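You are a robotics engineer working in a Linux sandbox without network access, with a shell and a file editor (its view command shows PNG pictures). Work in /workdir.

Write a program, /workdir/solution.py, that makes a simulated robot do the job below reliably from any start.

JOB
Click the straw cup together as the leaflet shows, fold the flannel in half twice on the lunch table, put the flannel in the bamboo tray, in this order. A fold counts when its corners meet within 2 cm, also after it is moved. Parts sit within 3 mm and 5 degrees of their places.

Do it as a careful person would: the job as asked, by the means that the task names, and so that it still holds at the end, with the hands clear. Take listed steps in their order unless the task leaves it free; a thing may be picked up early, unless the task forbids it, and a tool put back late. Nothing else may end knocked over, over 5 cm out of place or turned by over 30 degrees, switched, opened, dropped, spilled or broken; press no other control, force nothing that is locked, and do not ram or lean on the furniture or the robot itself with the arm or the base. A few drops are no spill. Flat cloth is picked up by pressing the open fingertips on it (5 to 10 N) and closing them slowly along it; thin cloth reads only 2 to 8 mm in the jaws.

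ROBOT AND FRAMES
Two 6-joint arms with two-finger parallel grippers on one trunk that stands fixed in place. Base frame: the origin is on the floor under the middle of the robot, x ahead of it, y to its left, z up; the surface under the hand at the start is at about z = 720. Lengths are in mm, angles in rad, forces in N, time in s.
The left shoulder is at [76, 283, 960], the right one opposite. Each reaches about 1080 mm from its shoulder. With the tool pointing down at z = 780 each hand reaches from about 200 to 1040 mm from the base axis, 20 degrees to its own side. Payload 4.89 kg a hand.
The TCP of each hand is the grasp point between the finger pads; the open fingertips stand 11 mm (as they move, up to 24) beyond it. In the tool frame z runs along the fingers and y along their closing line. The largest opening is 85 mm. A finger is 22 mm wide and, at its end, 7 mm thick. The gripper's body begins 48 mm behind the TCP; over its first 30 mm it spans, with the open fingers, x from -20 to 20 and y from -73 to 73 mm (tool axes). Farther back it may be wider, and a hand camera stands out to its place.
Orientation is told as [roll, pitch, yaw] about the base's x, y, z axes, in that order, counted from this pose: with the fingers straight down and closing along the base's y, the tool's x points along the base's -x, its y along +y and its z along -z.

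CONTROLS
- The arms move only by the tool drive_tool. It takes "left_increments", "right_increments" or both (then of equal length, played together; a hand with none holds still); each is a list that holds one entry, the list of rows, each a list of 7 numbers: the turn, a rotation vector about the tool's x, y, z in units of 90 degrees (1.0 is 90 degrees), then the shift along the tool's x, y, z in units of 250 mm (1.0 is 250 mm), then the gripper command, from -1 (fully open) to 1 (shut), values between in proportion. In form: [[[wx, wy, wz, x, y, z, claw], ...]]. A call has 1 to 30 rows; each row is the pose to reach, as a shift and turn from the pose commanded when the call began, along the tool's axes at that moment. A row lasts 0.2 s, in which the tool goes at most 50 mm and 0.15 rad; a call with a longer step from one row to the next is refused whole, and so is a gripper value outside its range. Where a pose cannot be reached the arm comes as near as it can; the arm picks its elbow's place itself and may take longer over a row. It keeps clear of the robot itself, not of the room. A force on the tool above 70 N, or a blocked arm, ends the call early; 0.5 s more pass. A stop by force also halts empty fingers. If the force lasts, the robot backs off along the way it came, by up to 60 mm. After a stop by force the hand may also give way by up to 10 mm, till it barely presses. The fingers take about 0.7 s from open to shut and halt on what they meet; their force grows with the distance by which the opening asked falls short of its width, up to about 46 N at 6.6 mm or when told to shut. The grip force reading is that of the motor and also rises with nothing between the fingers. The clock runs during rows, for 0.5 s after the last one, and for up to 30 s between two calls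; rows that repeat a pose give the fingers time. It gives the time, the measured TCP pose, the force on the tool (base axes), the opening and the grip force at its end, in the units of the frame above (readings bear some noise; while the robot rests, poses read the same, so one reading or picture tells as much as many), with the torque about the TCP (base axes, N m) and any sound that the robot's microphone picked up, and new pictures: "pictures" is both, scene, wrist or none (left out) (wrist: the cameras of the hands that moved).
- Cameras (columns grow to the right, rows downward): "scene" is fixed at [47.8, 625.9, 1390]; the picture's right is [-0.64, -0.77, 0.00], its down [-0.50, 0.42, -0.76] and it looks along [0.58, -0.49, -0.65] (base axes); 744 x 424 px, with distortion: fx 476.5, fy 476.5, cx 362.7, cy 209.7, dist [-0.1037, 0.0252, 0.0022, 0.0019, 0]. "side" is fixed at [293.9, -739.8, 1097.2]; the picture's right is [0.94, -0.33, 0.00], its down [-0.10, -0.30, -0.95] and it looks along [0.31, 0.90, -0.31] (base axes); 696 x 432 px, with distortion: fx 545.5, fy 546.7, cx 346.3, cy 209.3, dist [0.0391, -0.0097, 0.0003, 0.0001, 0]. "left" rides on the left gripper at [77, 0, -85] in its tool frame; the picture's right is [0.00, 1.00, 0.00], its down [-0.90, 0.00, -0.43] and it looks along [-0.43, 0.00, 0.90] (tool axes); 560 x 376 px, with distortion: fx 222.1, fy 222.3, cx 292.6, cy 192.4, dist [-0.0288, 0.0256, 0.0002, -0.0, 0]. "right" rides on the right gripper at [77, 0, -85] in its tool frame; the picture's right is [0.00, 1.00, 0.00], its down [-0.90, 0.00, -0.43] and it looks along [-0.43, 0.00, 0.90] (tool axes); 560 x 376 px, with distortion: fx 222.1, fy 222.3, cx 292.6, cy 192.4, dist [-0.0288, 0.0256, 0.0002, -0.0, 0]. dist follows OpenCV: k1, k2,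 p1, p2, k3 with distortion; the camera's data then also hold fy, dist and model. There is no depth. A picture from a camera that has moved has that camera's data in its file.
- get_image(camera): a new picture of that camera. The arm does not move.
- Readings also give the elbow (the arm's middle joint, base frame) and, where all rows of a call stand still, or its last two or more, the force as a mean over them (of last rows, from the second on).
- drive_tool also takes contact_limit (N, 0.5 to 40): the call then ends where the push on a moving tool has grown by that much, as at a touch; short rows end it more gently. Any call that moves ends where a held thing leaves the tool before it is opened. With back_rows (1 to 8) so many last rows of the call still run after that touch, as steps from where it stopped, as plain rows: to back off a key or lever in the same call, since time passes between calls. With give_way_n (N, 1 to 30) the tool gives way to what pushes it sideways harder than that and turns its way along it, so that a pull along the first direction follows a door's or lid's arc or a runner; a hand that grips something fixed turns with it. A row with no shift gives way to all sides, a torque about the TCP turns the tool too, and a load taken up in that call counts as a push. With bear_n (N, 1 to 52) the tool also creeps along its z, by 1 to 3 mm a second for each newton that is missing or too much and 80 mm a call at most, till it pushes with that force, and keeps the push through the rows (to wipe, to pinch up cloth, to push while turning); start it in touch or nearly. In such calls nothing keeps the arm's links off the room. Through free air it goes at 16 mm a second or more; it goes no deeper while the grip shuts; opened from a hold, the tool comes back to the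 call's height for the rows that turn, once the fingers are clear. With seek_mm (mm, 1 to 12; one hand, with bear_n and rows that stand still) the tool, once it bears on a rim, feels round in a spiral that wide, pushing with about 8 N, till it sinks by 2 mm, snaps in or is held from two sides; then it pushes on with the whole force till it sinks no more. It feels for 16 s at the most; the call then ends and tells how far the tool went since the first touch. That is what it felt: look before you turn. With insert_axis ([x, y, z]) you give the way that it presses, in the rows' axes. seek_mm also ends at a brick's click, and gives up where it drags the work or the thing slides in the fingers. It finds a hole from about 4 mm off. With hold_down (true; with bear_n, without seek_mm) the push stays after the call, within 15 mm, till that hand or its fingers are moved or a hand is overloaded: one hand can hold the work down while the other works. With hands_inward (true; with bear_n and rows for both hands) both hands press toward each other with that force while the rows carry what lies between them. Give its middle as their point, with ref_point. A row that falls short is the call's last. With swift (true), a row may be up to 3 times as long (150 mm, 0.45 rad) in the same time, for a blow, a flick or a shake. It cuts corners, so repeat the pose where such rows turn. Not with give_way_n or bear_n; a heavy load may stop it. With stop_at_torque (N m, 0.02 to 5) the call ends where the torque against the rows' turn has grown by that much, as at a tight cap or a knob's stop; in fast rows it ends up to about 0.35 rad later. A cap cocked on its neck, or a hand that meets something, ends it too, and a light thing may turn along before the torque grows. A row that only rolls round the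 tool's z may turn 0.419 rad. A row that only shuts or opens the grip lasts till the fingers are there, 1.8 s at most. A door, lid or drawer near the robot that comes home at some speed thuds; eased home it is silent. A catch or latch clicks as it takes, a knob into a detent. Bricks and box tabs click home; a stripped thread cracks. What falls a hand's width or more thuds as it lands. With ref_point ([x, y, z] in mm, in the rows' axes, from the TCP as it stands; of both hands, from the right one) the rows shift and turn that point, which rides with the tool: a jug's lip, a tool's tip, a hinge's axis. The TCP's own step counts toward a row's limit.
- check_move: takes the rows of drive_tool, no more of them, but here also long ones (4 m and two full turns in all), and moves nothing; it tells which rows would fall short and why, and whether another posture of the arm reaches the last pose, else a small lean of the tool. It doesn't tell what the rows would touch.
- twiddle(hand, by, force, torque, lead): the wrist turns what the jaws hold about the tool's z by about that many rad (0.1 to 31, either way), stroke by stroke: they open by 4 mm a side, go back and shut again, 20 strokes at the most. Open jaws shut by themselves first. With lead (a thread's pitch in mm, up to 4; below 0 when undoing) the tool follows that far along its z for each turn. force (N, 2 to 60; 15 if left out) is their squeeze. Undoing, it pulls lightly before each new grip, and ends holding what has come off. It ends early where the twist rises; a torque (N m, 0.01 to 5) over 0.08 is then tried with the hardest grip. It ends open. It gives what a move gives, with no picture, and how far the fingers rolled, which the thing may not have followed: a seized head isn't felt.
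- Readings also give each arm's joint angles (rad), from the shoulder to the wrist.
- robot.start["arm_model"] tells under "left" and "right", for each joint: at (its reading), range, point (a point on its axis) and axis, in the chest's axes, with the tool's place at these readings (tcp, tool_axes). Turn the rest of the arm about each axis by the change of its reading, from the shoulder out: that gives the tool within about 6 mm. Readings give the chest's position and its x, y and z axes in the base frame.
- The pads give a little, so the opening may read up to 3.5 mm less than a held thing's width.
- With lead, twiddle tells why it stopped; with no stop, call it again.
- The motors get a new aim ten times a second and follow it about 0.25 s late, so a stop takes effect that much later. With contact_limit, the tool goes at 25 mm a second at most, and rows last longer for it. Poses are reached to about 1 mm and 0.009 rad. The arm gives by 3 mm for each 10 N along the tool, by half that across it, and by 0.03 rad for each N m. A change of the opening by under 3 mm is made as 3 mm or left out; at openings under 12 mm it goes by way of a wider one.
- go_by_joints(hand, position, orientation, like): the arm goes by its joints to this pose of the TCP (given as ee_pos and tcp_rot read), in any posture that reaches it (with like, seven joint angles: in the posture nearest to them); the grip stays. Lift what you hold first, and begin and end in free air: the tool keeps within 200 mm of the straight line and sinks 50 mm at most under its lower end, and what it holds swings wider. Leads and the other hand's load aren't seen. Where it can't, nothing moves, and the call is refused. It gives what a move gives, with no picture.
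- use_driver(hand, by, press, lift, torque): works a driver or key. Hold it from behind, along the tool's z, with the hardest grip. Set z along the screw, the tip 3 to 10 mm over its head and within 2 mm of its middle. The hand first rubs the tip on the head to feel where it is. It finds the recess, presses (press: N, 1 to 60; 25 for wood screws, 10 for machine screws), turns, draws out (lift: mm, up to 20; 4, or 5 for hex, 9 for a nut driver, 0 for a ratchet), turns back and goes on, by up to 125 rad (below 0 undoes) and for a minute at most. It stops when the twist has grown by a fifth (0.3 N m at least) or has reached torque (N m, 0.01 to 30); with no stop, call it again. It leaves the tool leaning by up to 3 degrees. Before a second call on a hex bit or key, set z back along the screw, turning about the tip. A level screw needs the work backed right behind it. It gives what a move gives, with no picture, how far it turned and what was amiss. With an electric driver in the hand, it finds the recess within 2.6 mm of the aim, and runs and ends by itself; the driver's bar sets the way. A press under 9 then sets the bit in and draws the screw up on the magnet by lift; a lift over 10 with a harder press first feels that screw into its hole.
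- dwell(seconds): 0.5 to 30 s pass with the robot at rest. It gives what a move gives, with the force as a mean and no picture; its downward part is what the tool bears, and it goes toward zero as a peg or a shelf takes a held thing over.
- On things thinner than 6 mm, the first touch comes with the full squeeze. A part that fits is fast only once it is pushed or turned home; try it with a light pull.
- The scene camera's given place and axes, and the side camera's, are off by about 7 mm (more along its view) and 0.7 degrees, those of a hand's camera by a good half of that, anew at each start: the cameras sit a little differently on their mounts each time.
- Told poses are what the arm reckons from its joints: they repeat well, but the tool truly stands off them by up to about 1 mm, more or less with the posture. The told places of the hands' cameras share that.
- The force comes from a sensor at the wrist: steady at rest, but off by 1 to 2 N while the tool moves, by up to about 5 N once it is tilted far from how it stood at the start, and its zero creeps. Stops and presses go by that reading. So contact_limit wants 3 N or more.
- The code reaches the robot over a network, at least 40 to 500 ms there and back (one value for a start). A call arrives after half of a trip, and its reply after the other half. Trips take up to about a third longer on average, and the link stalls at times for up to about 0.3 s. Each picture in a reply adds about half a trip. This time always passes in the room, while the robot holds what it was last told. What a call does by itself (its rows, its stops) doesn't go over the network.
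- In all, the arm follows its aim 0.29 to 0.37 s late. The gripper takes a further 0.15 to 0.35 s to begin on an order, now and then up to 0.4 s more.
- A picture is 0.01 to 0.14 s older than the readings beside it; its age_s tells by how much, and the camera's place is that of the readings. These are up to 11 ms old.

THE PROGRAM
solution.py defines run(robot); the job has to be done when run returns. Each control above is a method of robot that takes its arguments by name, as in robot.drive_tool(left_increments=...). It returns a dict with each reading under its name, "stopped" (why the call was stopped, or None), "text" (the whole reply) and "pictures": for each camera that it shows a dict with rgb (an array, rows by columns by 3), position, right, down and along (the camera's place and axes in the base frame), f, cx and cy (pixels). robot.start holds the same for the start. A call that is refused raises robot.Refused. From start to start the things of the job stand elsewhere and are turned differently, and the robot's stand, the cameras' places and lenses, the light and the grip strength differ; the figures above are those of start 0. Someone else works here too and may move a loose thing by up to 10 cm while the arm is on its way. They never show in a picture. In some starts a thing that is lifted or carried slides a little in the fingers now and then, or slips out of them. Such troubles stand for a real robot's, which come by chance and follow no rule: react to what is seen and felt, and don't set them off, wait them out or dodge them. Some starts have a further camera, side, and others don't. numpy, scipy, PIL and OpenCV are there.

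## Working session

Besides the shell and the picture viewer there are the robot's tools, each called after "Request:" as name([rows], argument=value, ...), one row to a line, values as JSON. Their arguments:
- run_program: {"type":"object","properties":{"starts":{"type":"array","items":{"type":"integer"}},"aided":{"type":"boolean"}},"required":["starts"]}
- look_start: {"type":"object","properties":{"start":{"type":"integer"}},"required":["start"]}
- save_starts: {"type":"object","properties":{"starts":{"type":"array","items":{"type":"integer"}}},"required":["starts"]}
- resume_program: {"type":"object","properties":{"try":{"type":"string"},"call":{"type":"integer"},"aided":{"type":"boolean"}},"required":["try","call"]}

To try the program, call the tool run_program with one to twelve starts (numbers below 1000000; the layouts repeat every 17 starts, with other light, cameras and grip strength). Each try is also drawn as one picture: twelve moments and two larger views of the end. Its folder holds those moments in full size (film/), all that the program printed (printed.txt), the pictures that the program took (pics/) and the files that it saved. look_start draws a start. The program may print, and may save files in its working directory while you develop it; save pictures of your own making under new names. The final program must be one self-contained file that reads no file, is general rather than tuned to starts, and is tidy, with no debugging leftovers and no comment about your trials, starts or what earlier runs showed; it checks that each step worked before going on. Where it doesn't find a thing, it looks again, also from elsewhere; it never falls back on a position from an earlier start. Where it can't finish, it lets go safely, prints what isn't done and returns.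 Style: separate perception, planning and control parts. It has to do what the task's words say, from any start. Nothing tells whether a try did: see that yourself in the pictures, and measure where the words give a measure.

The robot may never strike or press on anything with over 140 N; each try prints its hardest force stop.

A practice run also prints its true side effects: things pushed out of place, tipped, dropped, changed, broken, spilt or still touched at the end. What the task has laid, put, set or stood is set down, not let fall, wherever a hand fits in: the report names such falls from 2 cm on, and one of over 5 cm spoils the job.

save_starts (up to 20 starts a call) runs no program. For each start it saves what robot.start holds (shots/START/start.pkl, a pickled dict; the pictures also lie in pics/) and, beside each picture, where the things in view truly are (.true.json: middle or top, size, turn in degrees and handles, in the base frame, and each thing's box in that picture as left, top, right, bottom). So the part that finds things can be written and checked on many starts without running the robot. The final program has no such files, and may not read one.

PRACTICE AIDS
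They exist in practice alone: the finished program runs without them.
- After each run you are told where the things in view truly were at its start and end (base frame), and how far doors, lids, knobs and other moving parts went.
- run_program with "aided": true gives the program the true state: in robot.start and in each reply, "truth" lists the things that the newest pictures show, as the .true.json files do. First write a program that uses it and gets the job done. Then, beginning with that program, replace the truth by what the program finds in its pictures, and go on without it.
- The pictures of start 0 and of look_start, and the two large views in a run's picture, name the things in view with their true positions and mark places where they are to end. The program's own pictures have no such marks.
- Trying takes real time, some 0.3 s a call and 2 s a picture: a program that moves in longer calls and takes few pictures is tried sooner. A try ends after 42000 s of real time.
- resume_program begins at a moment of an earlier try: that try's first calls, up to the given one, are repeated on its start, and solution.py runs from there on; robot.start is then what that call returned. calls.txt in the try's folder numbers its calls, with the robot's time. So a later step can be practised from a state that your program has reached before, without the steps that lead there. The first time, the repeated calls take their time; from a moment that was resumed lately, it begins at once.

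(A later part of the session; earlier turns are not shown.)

Request:
run_program(starts=[0,2,3,4,5,6,7,8,9,10,11,13], aided=true)

```text
start 0: the program ran to its end; ended at 72 s after 24 calls; force stops 0; side effects: none; picture: runs/009_start0/film.png
truly, at the start (base frame, mm): two-handled cup holder middle [649.0, -45.0, 756.0], turned -11.0 degrees; white cup liner middle [646.0, -169.0, 773.0], turned -93.0 degrees; purple name band middle [639.0, -264.0, 735.0], turned -93.0 degrees; blue straw middle [644.0, -342.0, 790.0], turned -93.0 degrees; yellow cup lid middle [556.0, -168.0, 742.0], turned -93.0 degrees; pink mouthpiece middle [548.0, -252.0, 743.0], turned -93.0 degrees; green straw cover middle [549.0, -322.0, 762.0], turned -93.0 degrees; flannel middle [595.0, 195.0, 738.0], its own corners [[499.0, 207.0, 723.0], [582.0, 133.0, 723.0], [771.0, 226.0, 723.0], [561.0, 301.0, 725.0]], 38% lying open; lunch table top [750.0, 100.0, 720.0], turned 180.0 degrees; cloth tray top [519.0, 421.0, 725.0], turned -70.0 degrees; bamboo tray middle [519.0, 421.0, 729.0], turned -70.0 degrees; cup parts board middle [598.0, -245.0, 742.0], turned -93.0 degrees; straw cup leaflet middle [914.0, 163.0, 853.0], turned -75.0 degrees
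truly, at the end (base frame, mm): two-handled cup holder middle [600.0, -29.0, 756.0], turned 13.0 degrees; white cup liner middle [646.0, -169.0, 773.0], turned -93.0 degrees; purple name band middle [639.0, -264.0, 735.0], turned -93.0 degrees; blue straw middle [644.0, -342.0, 790.0], turned -93.0 degrees; yellow cup lid middle [556.0, -168.0, 742.0], turned -93.0 degrees; pink mouthpiece middle [548.0, -252.0, 743.0], turned -93.0 degrees; green straw cover middle [549.0, -322.0, 762.0], turned -93.0 degrees; flannel middle [560.0, 48.0, 734.0], its own corners [[401.0, 23.0, 723.0], [479.0, 11.0, 730.0], [716.0, -17.0, 723.0], [552.0, 186.0, 726.0]], 47% lying open; lunch table top [750.0, 100.0, 720.0], turned 180.0 degrees; cloth tray top [519.0, 421.0, 725.0], turned -70.0 degrees; bamboo tray middle [519.0, 421.0, 729.0], turned -70.0 degrees; cup parts board middle [598.0, -245.0, 742.0], turned -93.0 degrees; straw cup leaflet middle [914.0, 163.0, 853.0], turned -75.0 degrees

start 2: the program ran to its end; ended at 226 s after 70 calls; force stops 0; side effects: none; picture: runs/009_start2/film.png
truly, at the start (base frame, mm): two-handled cup holder middle [623.0, -55.0, 756.0], turned -2.0 degrees; white cup liner middle [590.0, -217.0, 773.0], turned -90.0 degrees; purple name band middle [587.0, -313.0, 735.0], turned -90.0 degrees; blue straw middle [595.0, -390.0, 790.0], turned -90.0 degrees; yellow cup lid middle [500.0, -220.0, 742.0], turned -90.0 degrees; pink mouthpiece middle [495.0, -305.0, 743.0], turned -90.0 degrees; green straw cover middle [500.0, -375.0, 762.0], turned -90.0 degrees; flannel middle [545.0, 143.0, 740.0], its own corners [[450.0, 157.0, 723.0], [532.0, 83.0, 723.0], [719.0, 177.0, 723.0], [507.0, 241.0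, 757.0]], 35% lying open; lunch table top [700.0, 50.0, 720.0], turned -180.0 degrees; cloth tray top [563.0, 322.0, 725.0], turned -93.0 degrees; straw cup leaflet middle [868.0, 147.0, 853.0], turned -104.0 degrees; bamboo tray middle [563.0, 322.0, 729.0], turned -93.0 degrees; cup parts board middle [545.0, -295.0, 742.0], turned -90.0 degrees
truly, at the end (base frame, mm): two-handled cup holder middle [394.0, -321.0, 756.0], turned -89.0 degrees; white cup liner middle [590.0, -217.0, 773.0], turned -90.0 degrees; purple name band middle [587.0, -313.0, 735.0], turned -90.0 degrees; blue straw middle [595.0, -390.0, 790.0], turned -90.0 degrees; yellow cup lid middle [500.0, -220.0, 742.0], turned -90.0 degrees; pink mouthpiece middle [495.0, -305.0, 743.0], turned -90.0 degrees; green straw cover middle [500.0, -375.0, 762.0], turned -90.0 degrees; flannel middle [533.0, 319.0, 744.0], its own corners [[587.0, 224.0, 728.0], [496.0, 219.0, 747.0], [538.0, 231.0, 738.0], [547.0, 243.0, 728.0]], 25% lying open; lunch table top [700.0, 50.0, 720.0], turned -180.0 degrees; cloth tray top [563.0, 322.0, 725.0], turned -93.0 degrees; bamboo tray middle [563.0, 322.0, 729.0], turned -93.0 degrees; cup parts board middle [545.0, -295.0, 742.0], turned -90.0 degrees; straw cup leaflet middle [868.0, 147.0, 853.0], turned -104.0 degrees

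start 3: the program ran to its end; ended at 230 s after 71 calls; force stops 0; side effects: none; picture: runs/009_start3/film.png
truly, at the start (base frame, mm): two-handled cup holder middle [764.0, -62.0, 756.0], turned -139.0 degrees; white cup liner middle [761.0, -222.0, 773.0], turned -95.0 degrees; purple name band middle [750.0, -317.0, 735.0], turned -95.0 degrees; blue straw middle [752.0, -395.0, 790.0], turned -95.0 degrees; yellow cup lid middle [671.0, -218.0, 742.0], turned -95.0 degrees; pink mouthpiece middle [659.0, -302.0, 743.0], turned -95.0 degrees; green straw cover middle [658.0, -372.0, 762.0], turned -95.0 degrees; flannel middle [695.0, 145.0, 738.0], its own corners [[599.0, 157.0, 723.0], [682.0, 83.0, 723.0], [871.0, 176.0, 723.0], [661.0, 251.0, 725.0]], 38% lying open; lunch table top [850.0, 50.0, 720.0], turned 180.0 degrees; cloth tray top [612.0, 354.0, 725.0], turned -65.0 degrees; cup parts board middle [710.0, -296.0, 742.0], turned -95.0 degrees; bamboo tray middle [612.0, 354.0, 729.0], turned -65.0 degrees
truly, at the end (base frame, mm): two-handled cup holder middle [546.0, -321.0, 756.0], turned -90.0 degrees; white cup liner middle [761.0, -222.0, 773.0], turned -95.0 degrees; purple name band middle [750.0, -317.0, 735.0], turned -95.0 degrees; blue straw middle [752.0, -395.0, 790.0], turned -95.0 degrees; yellow cup lid middle [671.0, -218.0, 742.0], turned -95.0 degrees; pink mouthpiece middle [659.0, -302.0, 743.0], turned -95.0 degrees; green straw cover middle [658.0, -372.0, 762.0], turned -95.0 degrees; flannel middle [614.0, 355.0, 740.0], its own corners [[666.0, 445.0, 728.0], [651.0, 461.0, 731.0], [651.0, 437.0, 744.0], [622.0, 435.0, 728.0]], 26% lying open; lunch table top [850.0, 50.0, 720.0],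 turned 180.0 degrees; cloth tray top [612.0, 354.0, 725.0], turned -65.0 degrees; bamboo tray middle [612.0, 354.0, 729.0], turned -65.0 degrees; cup parts board middle [710.0, -296.0, 742.0], turned -95.0 degrees

start 4: the program ran to its end; ended at 236 s after 71 calls; force stops 0; side effects: none; picture: runs/009_start4/film.png
truly, at the start (base frame, mm): two-handled cup holder middle [733.0, -114.0, 756.0], turned 162.0 degrees; white cup liner middle [740.0, -267.0, 773.0], turned -90.0 degrees; purple name band middle [737.0, -363.0, 735.0], turned -90.0 degrees; blue straw middle [745.0, -440.0, 790.0], turned -90.0 degrees; yellow cup lid middle [650.0, -270.0, 742.0], turned -90.0 degrees; pink mouthpiece middle [586.0, -273.0, 728.0], turned -20.0 degrees; green straw cover middle [650.0, -425.0, 762.0], turned -90.0 degrees; flannel middle [695.0, 95.0, 738.0], its own corners [[599.0, 107.0, 723.0], [682.0, 33.0, 723.0], [871.0, 127.0, 723.0], [661.0, 202.0, 725.0]], 38% lying open; lunch table top [850.0, 0.0, 720.0], turned -180.0 degrees; cloth tray top [611.0, 342.0, 725.0], turned -60.0 degrees; cup parts board middle [695.0, -345.0, 742.0], turned -90.0 degrees; bamboo tray middle [611.0, 342.0, 729.0], turned -60.0 degrees
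truly, at the end (base frame, mm): two-handled cup holder middle [545.0, -370.0, 756.0], turned 90.0 degrees; white cup liner middle [740.0, -267.0, 773.0], turned -90.0 degrees; purple name band middle [737.0, -363.0, 735.0], turned -90.0 degrees; blue straw middle [745.0, -440.0, 790.0], turned -90.0 degrees; yellow cup lid middle [650.0, -270.0, 742.0], turned -90.0 degrees; pink mouthpiece middle [586.0, -273.0, 728.0], turned -20.0 degrees; green straw cover middle [650.0, -425.0, 762.0], turned -90.0 degrees; flannel middle [612.0, 348.0, 742.0], its own corners [[610.0, 456.0, 737.0], [679.0, 423.0, 728.0], [636.0, 438.0, 753.0], [642.0, 413.0, 728.0]], 29% lying open; lunch table top [850.0, 0.0, 720.0], turned -180.0 degrees; cloth tray top [612.0, 345.0, 725.0], turned -60.0 degrees; bamboo tray middle [612.0, 345.0, 729.0], turned -60.0 degrees; cup parts board middle [695.0, -345.0, 742.0], turned -90.0 degrees

start 5: the program ran to its end; ended at 73 s after 24 calls; force stops 0; side effects: none; picture: runs/009_start5/film.png
truly, at the start (base frame, mm): two-handled cup holder middle [703.0, -32.0, 756.0], turned 85.0 degrees; white cup liner middle [746.0, -168.0, 773.0], turned -94.0 degrees; purple name band middle [736.0, -263.0, 735.0], turned -94.0 degrees; blue straw middle [739.0, -341.0, 790.0], turned -94.0 degrees; yellow cup lid middle [656.0, -165.0, 742.0], turned -94.0 degrees; pink mouthpiece middle [645.0, -249.0, 743.0], turned -94.0 degrees; green straw cover middle [645.0, -319.0, 762.0], turned -94.0 degrees; flannel middle [696.0, 194.0, 739.0], its own corners [[600.0, 207.0, 723.0], [682.0, 133.0, 723.0], [871.0, 224.0, 723.0], [663.0, 288.0, 757.0]], 36% lying open; lunch table top [850.0, 100.0, 720.0],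 turned 180.0 degrees; cloth tray top [705.0, 381.0, 725.0], turned -86.0 degrees; bamboo tray middle [705.0, 381.0, 729.0], turned -86.0 degrees; cup parts board middle [696.0, -243.0, 742.0], turned -94.0 degrees
truly, at the end (base frame, mm): two-handled cup holder middle [740.0, -10.0, 756.0], turned 67.0 degrees; white cup liner middle [746.0, -168.0, 773.0], turned -94.0 degrees; purple name band middle [736.0, -263.0, 735.0], turned -94.0 degrees; blue straw middle [739.0, -341.0, 790.0], turned -94.0 degrees; yellow cup lid middle [656.0, -165.0, 742.0], turned -94.0 degrees; pink mouthpiece middle [645.0, -249.0, 743.0], turned -94.0 degrees; green straw cover middle [645.0, -319.0, 762.0], turned -94.0 degrees; flannel middle [738.0, 67.0, 734.0], its own corners [[562.0, 97.0, 723.0], [657.0, -2.0, 742.0], [817.0, -78.0, 723.0], [830.0, 212.0, 727.0]], 60% lying open; lunch table top [850.0, 100.0, 720.0], turned 180.0 degrees; cloth tray top [705.0, 381.0, 725.0], turned -86.0 degrees; cup parts board middle [696.0, -243.0, 742.0], turned -94.0 degrees; bamboo tray middle [705.0, 381.0, 729.0], turned -86.0 degrees; straw cup leaflet middle [1005.0, 68.0, 853.0], turned -102.0 degrees

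start 6: the program ran to its end; ended at 230 s after 70 calls; force stops 0; side effects: none; picture: runs/009_start6/film.png
truly, at the start (base frame, mm): two-handled cup holder middle [713.0, -18.0, 756.0], turned 83.0 degrees; white cup liner middle [745.0, -167.0, 773.0], turned -84.0 degrees; purple name band middle [751.0, -263.0, 735.0], turned -84.0 degrees; blue straw middle [767.0, -339.0, 790.0], turned -84.0 degrees; yellow cup lid middle [656.0, -179.0, 742.0], turned -84.0 degrees; pink mouthpiece middle [577.0, -191.0, 728.0], turned -60.0 degrees; green straw cover middle [671.0, -333.0, 762.0], turned -84.0 degrees; flannel middle [695.0, 195.0, 738.0], its own corners [[599.0, 207.0, 723.0], [682.0, 133.0, 723.0], [871.0, 226.0, 723.0], [665.0, 300.0, 724.0]], 37% lying open; lunch table top [850.0, 100.0, 720.0], turned -180.0 degrees; cloth tray top [651.0, 407.0, 725.0], turned -83.0 degrees; bamboo tray middle [651.0, 407.0, 729.0], turned -83.0 degrees; cup parts board middle [708.0, -249.0, 742.0], turned -84.0 degrees
truly, at the end (base frame, mm): two-handled cup holder middle [544.0, -270.0, 756.0], turned 91.0 degrees; white cup liner middle [745.0, -167.0, 773.0], turned -84.0 degrees; purple name band middle [751.0, -263.0, 735.0], turned -84.0 degrees; blue straw middle [767.0, -339.0, 790.0], turned -84.0 degrees; yellow cup lid middle [656.0, -179.0, 742.0], turned -84.0 degrees; pink mouthpiece middle [577.0, -191.0, 728.0], turned -60.0 degrees; green straw cover middle [671.0, -333.0, 762.0], turned -84.0 degrees; flannel middle [620.0, 395.0, 745.0], its own corners [[671.0, 311.0, 728.0], [630.0, 288.0, 741.0], [667.0, 322.0, 736.0], [607.0, 317.0, 728.0]], 24% lying open; lunch table top [850.0, 100.0, 720.0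], turned -180.0 degrees; cloth tray top [651.0, 407.0, 725.0], turned -83.0 degrees; bamboo tray middle [651.0, 407.0, 729.0], turned -83.0 degrees; cup parts board middle [708.0, -249.0, 742.0], turned -84.0 degrees

start 7: the program ran to its end; ended at 88 s after 24 calls; force stops 0; side effects: none; picture: runs/009_start7/film.png
truly, at the start (base frame, mm): two-handled cup holder middle [690.0, -163.0, 756.0], turned 174.0 degrees; white cup liner middle [690.0, -317.0, 773.0], turned -90.0 degrees; purple name band middle [731.0, -418.0, 734.0], turned -90.0 degrees; blue straw middle [695.0, -490.0, 790.0], turned -90.0 degrees; yellow cup lid middle [600.0, -320.0, 742.0], turned -90.0 degrees; pink mouthpiece middle [755.0, -325.0, 728.0], turned -67.0 degrees; green straw cover middle [600.0, -475.0, 762.0], turned -90.0 degrees; flannel middle [646.0, 38.0, 741.0], its own corners [[523.0, 43.0, 729.0], [632.0, -13.0, 723.0], [795.0, 11.0, 724.0], [627.0, 156.0, 728.0]], 34% lying open; lunch table top [800.0, -50.0, 720.0], turned 180.0 degrees; cloth tray top [647.0, 211.0, 725.0], turned -79.0 degrees; bamboo tray middle [647.0, 211.0, 729.0], turned -79.0 degrees; cup parts board middle [645.0, -395.0, 742.0], turned -90.0 degrees
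truly, at the end (base frame, mm): two-handled cup holder middle [642.0, -175.0, 756.0], turned 121.0 degrees; white cup liner middle [690.0, -317.0, 773.0], turned -90.0 degrees; purple name band middle [731.0, -418.0, 734.0], turned -90.0 degrees; blue straw middle [695.0, -490.0, 790.0], turned -90.0 degrees; yellow cup lid middle [602.0, -321.0, 742.0], turned -92.0 degrees; pink mouthpiece middle [755.0, -325.0, 728.0], turned -67.0 degrees; green straw cover middle [600.0, -475.0, 762.0], turned -90.0 degrees; flannel middle [640.0, -212.0, 752.0], its own corners [[543.0, -125.0, 723.0], [522.0, -196.0, 723.0], [709.0, -277.0, 723.0], [637.0, -136.0, 777.0]], 36% lying open; lunch table top [800.0, -50.0, 720.0], turned 180.0 degrees; cloth tray top [647.0, 211.0, 725.0], turned -79.0 degrees; cup parts board middle [645.0, -395.0, 742.0], turned -90.0 degrees; bamboo tray middle [647.0, 211.0, 729.0], turned -79.0 degrees; straw cup leaflet middle [975.0, -120.0, 853.0], turned -103.0 degrees

start 8: the program ran to its end; ended at 215 s after 71 calls; force stops 0; side effects: none; picture: runs/009_start8/film.png
truly, at the start (base frame, mm): two-handled cup holder middle [749.0, 29.0, 756.0], turned -30.0 degrees; white cup liner middle [738.0, -119.0, 773.0], turned -91.0 degrees; purple name band middle [734.0, -215.0, 735.0], turned -91.0 degrees; blue straw middle [742.0, -292.0, 790.0], turned -91.0 degrees; yellow cup lid middle [648.0, -121.0, 742.0], turned -91.0 degrees; pink mouthpiece middle [642.0, -206.0, 743.0], turned -91.0 degrees; green straw cover middle [647.0, -276.0, 762.0], turned -91.0 degrees; flannel middle [696.0, 244.0, 739.0], its own corners [[599.0, 256.0, 723.0], [682.0, 183.0, 723.0], [871.0, 275.0, 723.0],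 [661.0, 351.0, 725.0]], 38% lying open; lunch table top [850.0, 150.0, 720.0], turned 180.0 degrees; cloth tray top [711.0, 452.0, 725.0], turned -101.0 degrees; cup parts board middle [693.0, -196.0, 742.0], turned -91.0 degrees; bamboo tray middle [711.0, 452.0, 729.0], turned -101.0 degrees
truly, at the end (base frame, mm): two-handled cup holder middle [545.0, -220.0, 756.0], turned -90.0 degrees; white cup liner middle [738.0, -119.0, 773.0], turned -91.0 degrees; purple name band middle [734.0, -215.0, 735.0], turned -91.0 degrees; blue straw middle [742.0, -292.0, 790.0], turned -91.0 degrees; yellow cup lid middle [648.0, -121.0, 742.0], turned -91.0 degrees; pink mouthpiece middle [642.0, -206.0, 743.0], turned -91.0 degrees; green straw cover middle [647.0, -276.0, 762.0], turned -91.0 degrees; flannel middle [717.0, 459.0, 743.0], its own corners [[794.0, 504.0, 750.0], [816.0, 453.0, 747.0], [792.0, 523.0, 753.0], [783.0, 493.0, 728.0]], 25% lying open; lunch table top [850.0, 150.0, 720.0], turned 180.0 degrees; cloth tray top [711.0, 452.0, 725.0], turned -101.0 degrees; bamboo tray middle [711.0, 452.0, 729.0], turned -101.0 degrees; cup parts board middle [693.0, -196.0, 742.0], turned -91.0 degrees; straw cup leaflet middle [1020.0, 261.0, 853.0], turned -108.0 degrees

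start 9: the program ran to its end; ended at 231 s after 70 calls; force stops 0; side effects: none; picture: runs/009_start9/film.png
truly, at the start (base frame, mm): two-handled cup holder middle [707.0, -201.0, 756.0], turned -3.0 degrees; white cup liner middle [687.0, -318.0, 773.0], turned -92.0 degrees; purple name band middle [681.0, -414.0, 735.0], turned -92.0 degrees; blue straw middle [686.0, -491.0, 790.0], turned -92.0 degrees; yellow cup lid middle [597.0, -318.0, 742.0], turned -92.0 degrees; pink mouthpiece middle [589.0, -402.0, 743.0], turned -92.0 degrees; green straw cover middle [592.0, -472.0, 762.0], turned -92.0 degrees; flannel middle [645.0, 45.0, 738.0], its own corners [[549.0, 57.0, 723.0], [632.0, -17.0, 723.0], [821.0, 77.0, 723.0], [611.0, 152.0, 725.0]], 38% lying open; lunch table top [800.0, -50.0, 720.0], turned -180.0 degrees; cloth tray top [546.0, 285.0, 725.0], turned -93.0 degrees; cup parts board middle [640.0, -394.0, 742.0], turned -92.0 degrees; bamboo tray middle [546.0, 285.0, 729.0], turned -93.0 degrees; straw cup leaflet middle [978.0, 37.0, 853.0], turned -90.0 degrees
truly, at the end (base frame, mm): two-handled cup holder middle [494.0, -420.0, 756.0], turned -90.0 degrees; white cup liner middle [687.0, -318.0, 773.0], turned -92.0 degrees; purple name band middle [681.0, -414.0, 735.0], turned -92.0 degrees; blue straw middle [686.0, -491.0, 790.0], turned -92.0 degrees; yellow cup lid middle [597.0, -318.0, 742.0], turned -92.0 degrees; pink mouthpiece middle [589.0, -402.0, 743.0], turned -92.0 degrees; green straw cover middle [592.0, -472.0, 762.0], turned -92.0 degrees; flannel middle [531.0, 279.0, 740.0], its own corners [[533.0, 184.0, 746.0], [588.0, 185.0, 728.0], [557.0, 190.0, 744.0], [569.0, 208.0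, 728.0]], 26% lying open; lunch table top [800.0, -50.0, 720.0], turned -180.0 degrees; cloth tray top [546.0, 285.0, 725.0], turned -93.0 degrees; bamboo tray middle [546.0, 285.0, 729.0], turned -93.0 degrees; cup parts board middle [640.0, -394.0, 742.0], turned -92.0 degrees

start 10: the program ran to its end; ended at 247 s after 70 calls; force stops 0; side effects: none; picture: runs/009_start10/film.png
truly, at the start (base frame, mm): two-handled cup holder middle [752.0, -77.0, 756.0], turned -5.0 degrees; white cup liner middle [800.0, -220.0, 769.0], turned 107.0 degrees; purple name band middle [737.0, -313.0, 735.0], turned -90.0 degrees; blue straw middle [745.0, -390.0, 790.0], turned -90.0 degrees; yellow cup lid middle [650.0, -220.0, 742.0], turned -90.0 degrees; pink mouthpiece middle [645.0, -305.0, 743.0], turned -90.0 degrees; green straw cover middle [650.0, -375.0, 762.0], turned -90.0 degrees; flannel middle [695.0, 145.0, 739.0], its own corners [[599.0, 156.0, 723.0], [682.0, 83.0, 723.0], [870.0, 173.0, 723.0], [658.0, 243.0, 744.0]], 37% lying open; lunch table top [850.0, 50.0, 720.0], turned 180.0 degrees; cloth tray top [637.0, 355.0, 725.0], turned -103.0 degrees; cup parts board middle [695.0, -295.0, 742.0], turned -90.0 degrees; bamboo tray middle [637.0, 355.0, 729.0], turned -103.0 degrees
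truly, at the end (base frame, mm): two-handled cup holder middle [544.0, -320.0, 756.0], turned -89.0 degrees; white cup liner middle [800.0, -220.0, 769.0], turned 107.0 degrees; purple name band middle [737.0, -313.0, 735.0], turned -90.0 degrees; blue straw middle [745.0, -390.0, 790.0], turned -90.0 degrees; yellow cup lid middle [650.0, -220.0, 742.0], turned -90.0 degrees; pink mouthpiece middle [645.0, -305.0, 743.0], turned -90.0 degrees; green straw cover middle [650.0, -375.0, 762.0], turned -90.0 degrees; flannel middle [620.0, 354.0, 739.0], its own corners [[626.0, 251.0, 743.0], [619.0, 264.0, 745.0], [644.0, 264.0, 745.0], [649.0, 255.0, 728.0]], 27% lying open; lunch table top [850.0, 50.0, 720.0], turned 180.0 degrees; cloth tray top [637.0, 355.0, 725.0], turned -103.0 degrees; bamboo tray middle [637.0, 355.0, 729.0], turned -103.0 degrees; cup parts board middle [695.0, -295.0, 742.0], turned -90.0 degrees

start 11: the program ran to its end; ended at 219 s after 72 calls; force stops 0; side effects: none; picture: runs/009_start11/film.png
truly, at the start (base frame, mm): two-handled cup holder middle [714.0, -121.0, 756.0], turned 93.0 degrees; white cup liner middle [740.0, -267.0, 773.0], turned -90.0 degrees; purple name band middle [737.0, -363.0, 735.0], turned -90.0 degrees; blue straw middle [745.0, -440.0, 790.0], turned -90.0 degrees; yellow cup lid middle [650.0, -270.0, 742.0], turned -90.0 degrees; pink mouthpiece middle [645.0, -355.0, 743.0], turned -90.0 degrees; green straw cover middle [650.0, -425.0, 762.0], turned -90.0 degrees; flannel middle [695.0, 95.0, 738.0], its own corners [[599.0, 107.0, 723.0], [682.0, 33.0, 723.0], [871.0, 127.0, 723.0], [661.0, 202.0, 725.0]], 38% lying open; lunch table top [850.0, 0.0, 720.0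], turned -180.0 degrees; cloth tray top [718.0, 350.0, 725.0], turned -112.0 degrees; bamboo tray middle [718.0, 350.0, 729.0], turned -112.0 degrees; cup parts board middle [695.0, -345.0, 742.0], turned -90.0 degrees
truly, at the end (base frame, mm): two-handled cup holder middle [545.0, -371.0, 756.0], turned 90.0 degrees; white cup liner middle [740.0, -267.0, 773.0], turned -90.0 degrees; purple name band middle [737.0, -363.0, 735.0], turned -90.0 degrees; blue straw middle [745.0, -440.0, 790.0], turned -90.0 degrees; yellow cup lid middle [650.0, -270.0, 742.0], turned -90.0 degrees; pink mouthpiece middle [645.0, -355.0, 743.0], turned -90.0 degrees; green straw cover middle [650.0, -425.0, 762.0], turned -90.0 degrees; flannel middle [728.0, 353.0, 746.0], its own corners [[824.0, 405.0, 735.0], [835.0, 405.0, 751.0], [799.0, 369.0, 757.0], [779.0, 387.0, 731.0]], 23% lying open; lunch table top [850.0, 0.0, 720.0], turned -180.0 degrees; cloth tray top [718.0, 350.0, 725.0], turned -112.0 degrees; bamboo tray middle [718.0, 350.0, 729.0], turned -112.0 degrees; cup parts board middle [695.0, -345.0, 742.0], turned -90.0 degrees

start 13: the program ran to its end; ended at 226 s after 71 calls; force stops 0; side effects: none; picture: runs/009_start13/film.png
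truly, at the start (base frame, mm): two-handled cup holder middle [603.0, -72.0, 756.0], turned 84.0 degrees; white cup liner middle [640.0, -217.0, 773.0], turned -90.0 degrees; purple name band middle [637.0, -313.0, 735.0], turned -90.0 degrees; blue straw middle [645.0, -390.0, 790.0], turned -90.0 degrees; yellow cup lid middle [550.0, -220.0, 742.0], turned -90.0 degrees; pink mouthpiece middle [545.0, -305.0, 743.0], turned -90.0 degrees; green straw cover middle [550.0, -375.0, 762.0], turned -90.0 degrees; flannel middle [595.0, 145.0, 738.0], its own corners [[499.0, 157.0, 723.0], [582.0, 83.0, 723.0], [771.0, 176.0, 723.0], [561.0, 251.0, 725.0]], 38% lying open; lunch table top [750.0, 50.0, 720.0], turned 180.0 degrees; cloth tray top [535.0, 386.0, 725.0], turned -96.0 degrees; bamboo tray middle [535.0, 386.0, 729.0], turned -96.0 degrees; cup parts board middle [595.0, -295.0, 742.0], turned -90.0 degrees; straw cup leaflet middle [922.0, -15.0, 853.0], turned -89.0 degrees
truly, at the end (base frame, mm): two-handled cup holder middle [413.0, -320.0, 756.0], turned 118.0 degrees; white cup liner middle [640.0, -217.0, 773.0], turned -90.0 degrees; purple name band middle [637.0, -313.0, 735.0], turned -90.0 degrees; blue straw middle [645.0, -390.0, 790.0], turned -90.0 degrees; yellow cup lid middle [550.0, -220.0, 742.0], turned -90.0 degrees; pink mouthpiece middle [545.0, -305.0, 743.0], turned -90.0 degrees; green straw cover middle [550.0, -375.0, 762.0], turned -90.0 degrees; flannel middle [524.0, 388.0, 743.0], its own corners [[618.0, 457.0, 742.0], [635.0, 430.0, 750.0], [608.0, 448.0, 771.0], [437.0, 434.0, 742.0]], 29% lying open; lunch table top [750.0, 50.0, 720.0], turned 180.0 degrees; cloth tray top [535.0, 386.0, 725.0], turned -96.0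 degrees; bamboo tray middle [535.0, 386.0, 729.0], turned -96.0 degrees; cup parts board middle [595.0, -295.0, 742.0], turned -90.0 degrees
```

```bash
cd /workdir; for s in 0 5 7; do head -4 runs/009_start$s/log.txt | cut -c1-175; done; for s in 2 3 4 6 8 9 10 11 13; do echo == $s; grep -E 'TRY|BACK|HANG|FOLD|TRAY|BEFORE|CARRY' runs/009_start$s/log.txt | cut -c1-200 | sed 's/\.0\b//g; s/\. / /g; s/\.\]/]/g; s/  */ /g' | tr '\n' ';' | sed 's/;FOLD/\nFOLD/g; s/;TRY2/\n  TRY2/1; s/;BEFORE/\nBEFORE/'; echo; done
```

```text
 r [649.0, -45.0, 900.0] > [648.9, -44.2, 900.2] [-0.002, 0.002, -0.192] F [-0.2, -1.1, 0.5] g 85.2 0.0  2.2 7 
 r [649.0, -45.0, 770.0] > [648.6, -44.8, 770.1] [0.0, 0.002, -0.195] F [0.1, -0.8, 0.8] g 85.2 0.1  4.4 6 
 r [649.0, -45.0, 770.0] > [649.0, -44.5, 771.4] [0.002, 0.002, -0.195] F [-0.7, 0.2, 4.2] g 46.8 43.3  7.2 12 
 r [445.0, -270.0, 770.5] > [549.1, -42.1, 793.8] [0.004, -0.005, -0.885] F [1.3, 0.6, 2.1] g 36.3 0.5 row 7 (right hand): the held thing left the tool; the comma 9.5 11 
 r [703.0, -32.0, 900.0] > [703.0, -31.9, 900.2] [0.0, 0.007, 1.487] F [-0.2, -0.1, 0.6] g 85.2 0.1  2.9 12 
 r [703.0, -32.0, 770.0] > [703.1, -31.6, 772.5] [0.009, 0.004, 1.485] F [-1.2, -0.3, 5.9] g 85.9 2.9  4.3 7 
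 r [703.0, -32.0, 770.0] > [701.1, -29.4, 780.3] [0.002, -0.002, 1.487] F [-4.6, 1.5, 7.7] g 0.0 35.4 row 1 (right hand): the held thing left the tool; the comma 6.7 14 
 r [545.0, -270.0, 770.5] > [546.3, -271.0, 768.6] [0.0, 0.0, 1.567] F [0.1, 0.1, 0.2] g 0.0 32.1  10.5 20 
 r [690.0, -163.0, 900.0] > [689.8, -163.9, 900.3] [-0.002, 0.0, -0.099] F [0.3, -0.3, 0.1] g 85.1 0.1  3.3 13 
 r [690.0, -163.0, 770.0] > [689.9, -162.3, 770.2] [-0.002, 0.0, -0.099] F [0.5, -0.6, 0.0] g 85.1 0.1  6.1 10 
 r [690.0, -163.0, 770.0] > [689.9, -162.5, 771.9] [-0.004, 0.0, -0.103] F [0.5, -0.3, 2.8] g 47.1 35.0  9.2 16 
 r [495.0, -420.0, 770.5] > [501.4, -192.4, 793.2] [0.002, 0.002, -1.569] F [0.3, 0.3, 0.5] g 22.8 1.4 row 13 (right hand): the held thing left the tool; the comm 12.5 18 
== 2
TRY1 4 [ 40 38 -35 -43] [7.7, 7.7] [724.2 724.5]; BACK [ 13 5 -8 -12] 738;TRY1 1 [ 54 33 -28 -39] [7.1, 6.8] [723.9 724.7]; BACK [ 37 1 7 -12] 744;TRY1 3 [ 5 41 -39 -28] [5.3, 7.7] [724.4 724.6];HANG [745 763 781 806]
FOLD1 45 [(-60, 28), (-3, 6)] 747 0.54 1533
  TRY2 1 36 [-39 31 42 -42] 9.2 [728.1]; BACK [ 1 -6 5 -2] 749;TRY2 4 55 [-30 33 38 -32] 9.5 [727.9]; BACK [-10 0 4 -6] 753;TRY2 3 73 [-24 31 36 -28] 9.2 [727.9];HANG [782 737 782 766]
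FOLD2 goff 73 th 75 e [0, -62, -20, -17] g [0, -53, -33, -43] max 82 755 0.32 2002
BEFORE e [0, -4, 10, 20] g [0, -81, -37, -42] max 82 755 0.32 2002;CARRY closed 35 13.6 [np.float64(735.0562757673562)];TRAY e [0, 57, 38, 41] g [0, -71, -32, -17] max 91 776 0.25 2239;
== 3
TRY1 2 [ 38 40 -36 -41] [7.7, 7.7] [724.3 724.7]; BACK [ 9 10 -9 -9] 738;TRY1 3 [ 32 45 -38 -28] [6.8, 8] [724.7 724.7]; BACK [ 8 15 -11 4] 742;TRY1 1 [ 36 25 -42 -24] [8, 9.5] [724.1 724.8];HANG [766 762 804 765]
FOLD1 45 [(17, -34), (-36, -26)] 748 0.51 1530
  TRY2 2 73 [-41 10 28 -41] 8 [728.3]; BACK [-12 -16 0 -11] 752;TRY2 1 73 [-29 17 21 -29] 9.2 [728.5]; BACK [-1 -3 -2 0] 753;TRY2 3 36 [-40 36 40 -45] 8.3 [728.1];HANG [743 751 771 776]
FOLD2 goff 36 th 75 e [0, 4, 22, 46] g [0, 18, -2, 13] max 48 764 0.28 2080
BEFORE e [0, 10, -17, -25] g [0, -15, -14, -41] max 48 764 0.28 2080;CARRY stack 35 12.4 [np.float64(728.8562757673561)];TRAY e [0, 10, -13, -24] g [0, -20, -11, -38] max 45 765 0.26 2382;
== 4
TRY1 3 [ 40 41 -38 -43] [6.8, 7.2] [724.1 724.9]; BACK [ 11 8 -9 -10] 737;TRY1 4 [ 53 33 -24 -43] [7.2, 7.6] [723.9 724.7]; BACK [ 40 2 7 -17] 753;TRY1 1 [ 3 37 -25 -45] [7.2, 7.2] [724.7 724.6];HANG [747 762 766 821]
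FOLD1 45 [(-73, 15), (12, 28)] 745 0.53 1752
  TRY2 3 55 [-21 44 50 -23] 10.3 [727.9]; BACK [-2 10 14 3] 748;TRY2 2 36 [-39 41 50 -38] 9.1 [728.5]; BACK [-8 6 9 -7] 748;TRY2 1 55 [-33 39 48 -32] 9.1 [728.4];HANG [800 742 794 774]
FOLD2 goff 55 th 75 e [0, -75, -21, -22] g [0, -63, -32, -52] max 98 755 0.32 2306
BEFORE e [0, -11, -15, -32] g [0, 98, 35, 47] max 98 755 0.32 2306;CARRY stack 35 14.8 [np.float64(729.8562757673561)];TRAY e [0, -14, -11, -33] g [0, 75, 30, 42] max 76 770 0.29 2584;
== 6
TRY1 4 [ 41 38 -38 -42] [7.2, 7.6] [723.8 725.5]; BACK [11 6 -9 -9] 738;TRY1 1 [ 52 33 -24 -41] [7.2, 7.2] [724 725.6]; BACK [39 2 9 -9] 744;TRY1 3 [ 6 36 -33 -30] [5, 7.9] [724 725.7];HANG [746 760 763 811]
FOLD1 45 [(-58, 28), (13, 30)] 742 0.55 1656
  TRY2 2 73 [-34 37 36 -37] 10.1 [727.4]; BACK [-14 10 9 -14] 754;TRY2 1 73 [-26 38 41 -26] 10.4 [727.6]; BACK [-8 2 4 -4] 758;TRY2 3 36 [-52 40 50 -47] 10.8 [728];HANG [788 747 795 782]
FOLD2 goff 36 th 75 e [0, -50, -3, -12] g [0, -17, -4, -30] max 53 760 0.3 2238
BEFORE e [0, -9, 2, 20] g [0, -52, -5, -25] max 53 760 0.3 2238;CARRY closed 35 15.1 [np.float64(730.1562757673561)];TRAY e [0, 18, 10, 54] g [0, -43, 6, -35] max 64 780 0.24 2502;
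== 8
TRY1 3 [ 39 40 -34 -39] [8.4, 7.2] [724.1 723.2]; BACK [14 7 -4 -9] 737;TRY1 4 [ 38 36 -26 -34] [7.2, 7.2] [724.2 723.1]; BACK [9 2 7 0] 740;TRY1 1 [ 32 37 -29 -52] [8.4, 7.6] [724 723.2];HANG [766 766 771 781]
FOLD1 45 [(1, -3), (13, 15)] 751 0.46 1528
  TRY2 1 36 [-42 27 49 -42] 8.4 [728]; BACK [-9 -5 15 -9] 754;TRY2 4 55 [-27 26 29 -26] 8.4 [728.2]; BACK [-1 -1 1 1] 755;TRY2 3 73 [-29 27 27 -30] 9.5 [728];HANG [761 723 766 766]
FOLD2 goff 73 th 75 e [0, -49, 3, 32] g [0, -25, 15, -20] max 82 767 0.29 2019
BEFORE e [0, 21, 7, -38] g [0, 51, -13, -5] max 82 767 0.29 2019;CARRY stack 48 16 [np.float64(734.1562757673561)];TRAY e [0, -10, 9, -15] g [0, 55, -17, 3] max 74 770 0.25 2284;
== 9
TRY1 0 [ 38 40 -33 -40] [7.6, 7.6] [724 724.7]; BACK [ 9 6 -19 -8] 740;TRY1 2 [ 37 52 -33 -36] [7.1, 7.1] [724 724.4]; BACK [ 6 29 -12 1] 743;TRY1 1 [ 37 13 -40 -35] [8.5, 9.2] [724.4 724.5];HANG [773 755 869 784]
FOLD1 45 [(4, -24), (-41, -20)] 756 0.51 1647
  TRY2 2 73 [-39 12 28 -39] 8.1 [727.5]; BACK [-6 -9 3 -5] 756;TRY2 1 73 [-42 25 29 -43] 8.5 [727.9]; BACK [-6 4 4 -6] 753;TRY2 3 36 [-37 31 31 -39] 8.5 [727.8];HANG [743 776 774 773]
FOLD2 goff 36 th 75 e [0, 31, 39, 50] g [0, 41, 22, 7] max 52 760 0.3 2159
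BEFORE e [0, -17, 3, 22] g [0, 49, 44, 45] max 52 760 0.3 2159;CARRY closed 48 15.6 [np.float64(734.3562757673561)];TRAY e [0, -36, -12, -6] g [0, 42, 22, 43] max 55 767 0.26 2431;
== 10
TRY1 4 [ 40 38 -37 -40] [7.5, 7.5] [724.9 725.1]; BACK [10 6 -5 -7] 737;TRY1 1 [ 36 35 -26 -28] [7.5, 7.5] [724.5 725 ]; BACK [5 3 4 3] 737;TRY1 3 [ 50 35 -31 -41] [7.2, 6.7] [724.5 725.1];HANG [772 764 766 773]
FOLD1 45 [(5, -8), (6, -7)] 746 0.5 1641
  TRY2 3 55 [-54 45 45 -53] 8.7 [728]; BACK [-22 11 11 -21] 755;TRY2 2 36 [-47 56 59 -47] 8.7 [729.1]; BACK [-12 14 17 -12] 763;TRY2 1 55 [-46 49 51 -46] 9.9 [728.4];HANG [791 793 804 795]
FOLD2 goff 55 th 75 e [0, -3, 13, 9] g [0, -16, -4, -13] max 20 768 0.28 2197
BEFORE e [0, 14, 8, 16] g [0, -8, 11, 4] max 20 768 0.28 2197;CARRY closed 48 12.8 [np.float64(734.7562757673561)];TRAY e [0, 15, 1, -9] g [0, 1, 22, 22] max 31 767 0.27 2466;
== 11
TRY1 2 [ 38 39 -37 -40] [8, 7.6] [725 724.3]; BACK [ 15 11 -12 -13] 738;TRY1 3 [ 49 48 -37 -39] [7.6, 8.4] [724.9 724.4]; BACK [ 33 35 -8 -10] 751;TRY1 1 [ 3 43 -18 -31] [6.4, 6.9] [725 730];HANG [753 723 801 805]
FOLD1 45 [(-44, -29), (-68, -28)] 741 0.6 1603
  TRY2 1 36 [-37 30 35 -39] 9.9 [728.8]; BACK [-5 0 2 -6] 746;TRY2 4 55 [-26 4 22 -29] 8.4 [728.4]; BACK [ -2 -11 -3 -1] 744;TRY2 3 73 [-13 7 27 -20] 9.2 [729];HANG [723 723 762 754]
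FOLD2 goff 73 th 75 e [0, -31, 7, 22] g [0, 2, -40, -3] max 57 762 0.29 2090
BEFORE e [0, 30, -20, -22] g [0, 8, 35, -4] max 57 762 0.29 2096;CARRY stack 48 16 [np.float64(735.4562757673561)];TRAY e [0, 10, -37, -48] g [0, 4, 23, -1] max 59 779 0.23 2427;
== 13
TRY1 3 [ 39 42 -36 -42] [7.5, 7.2] [723.2 724.4]; BACK [ 11 8 -8 -11] 739;TRY1 4 [ 52 34 -27 -41] [8.1, 6.9] [723.6 724.5]; BACK [ 43 -2 11 -14] 745;TRY1 1 [ 2 41 -30 -30] [6.3, 6.9] [724 724.5];HANG [745 762 763 809]
FOLD1 45 [(-58, 20), (12, 20)] 741 0.54 1575
  TRY2 2 73 [-16 36 37 -25] 9.9 [727.6]; BACK [ 3 6 6 -4] 754;TRY2 1 73 [-10 23 23 -22] 9.3 [726.9]; BACK [ 8 -4 -4 4] 750;TRY2 3 36 [-40 37 39 -39] 9.9 [727.3];HANG [767 745 777 770]
FOLD2 goff 36 th 75 e [0, -25, 3, 23] g [0, -13, -1, -9] max 48 758 0.29 2066
BEFORE e [0, 9, -3, -23] g [0, 26, -1, -9] max 48 758 0.29 2066;CARRY stack 48 15.9 [np.float64(733.2562757673561)];TRAY e [0, -4, -13, -155] g [0, 32, 1, -96] max 198 777 0.29 2335;
```

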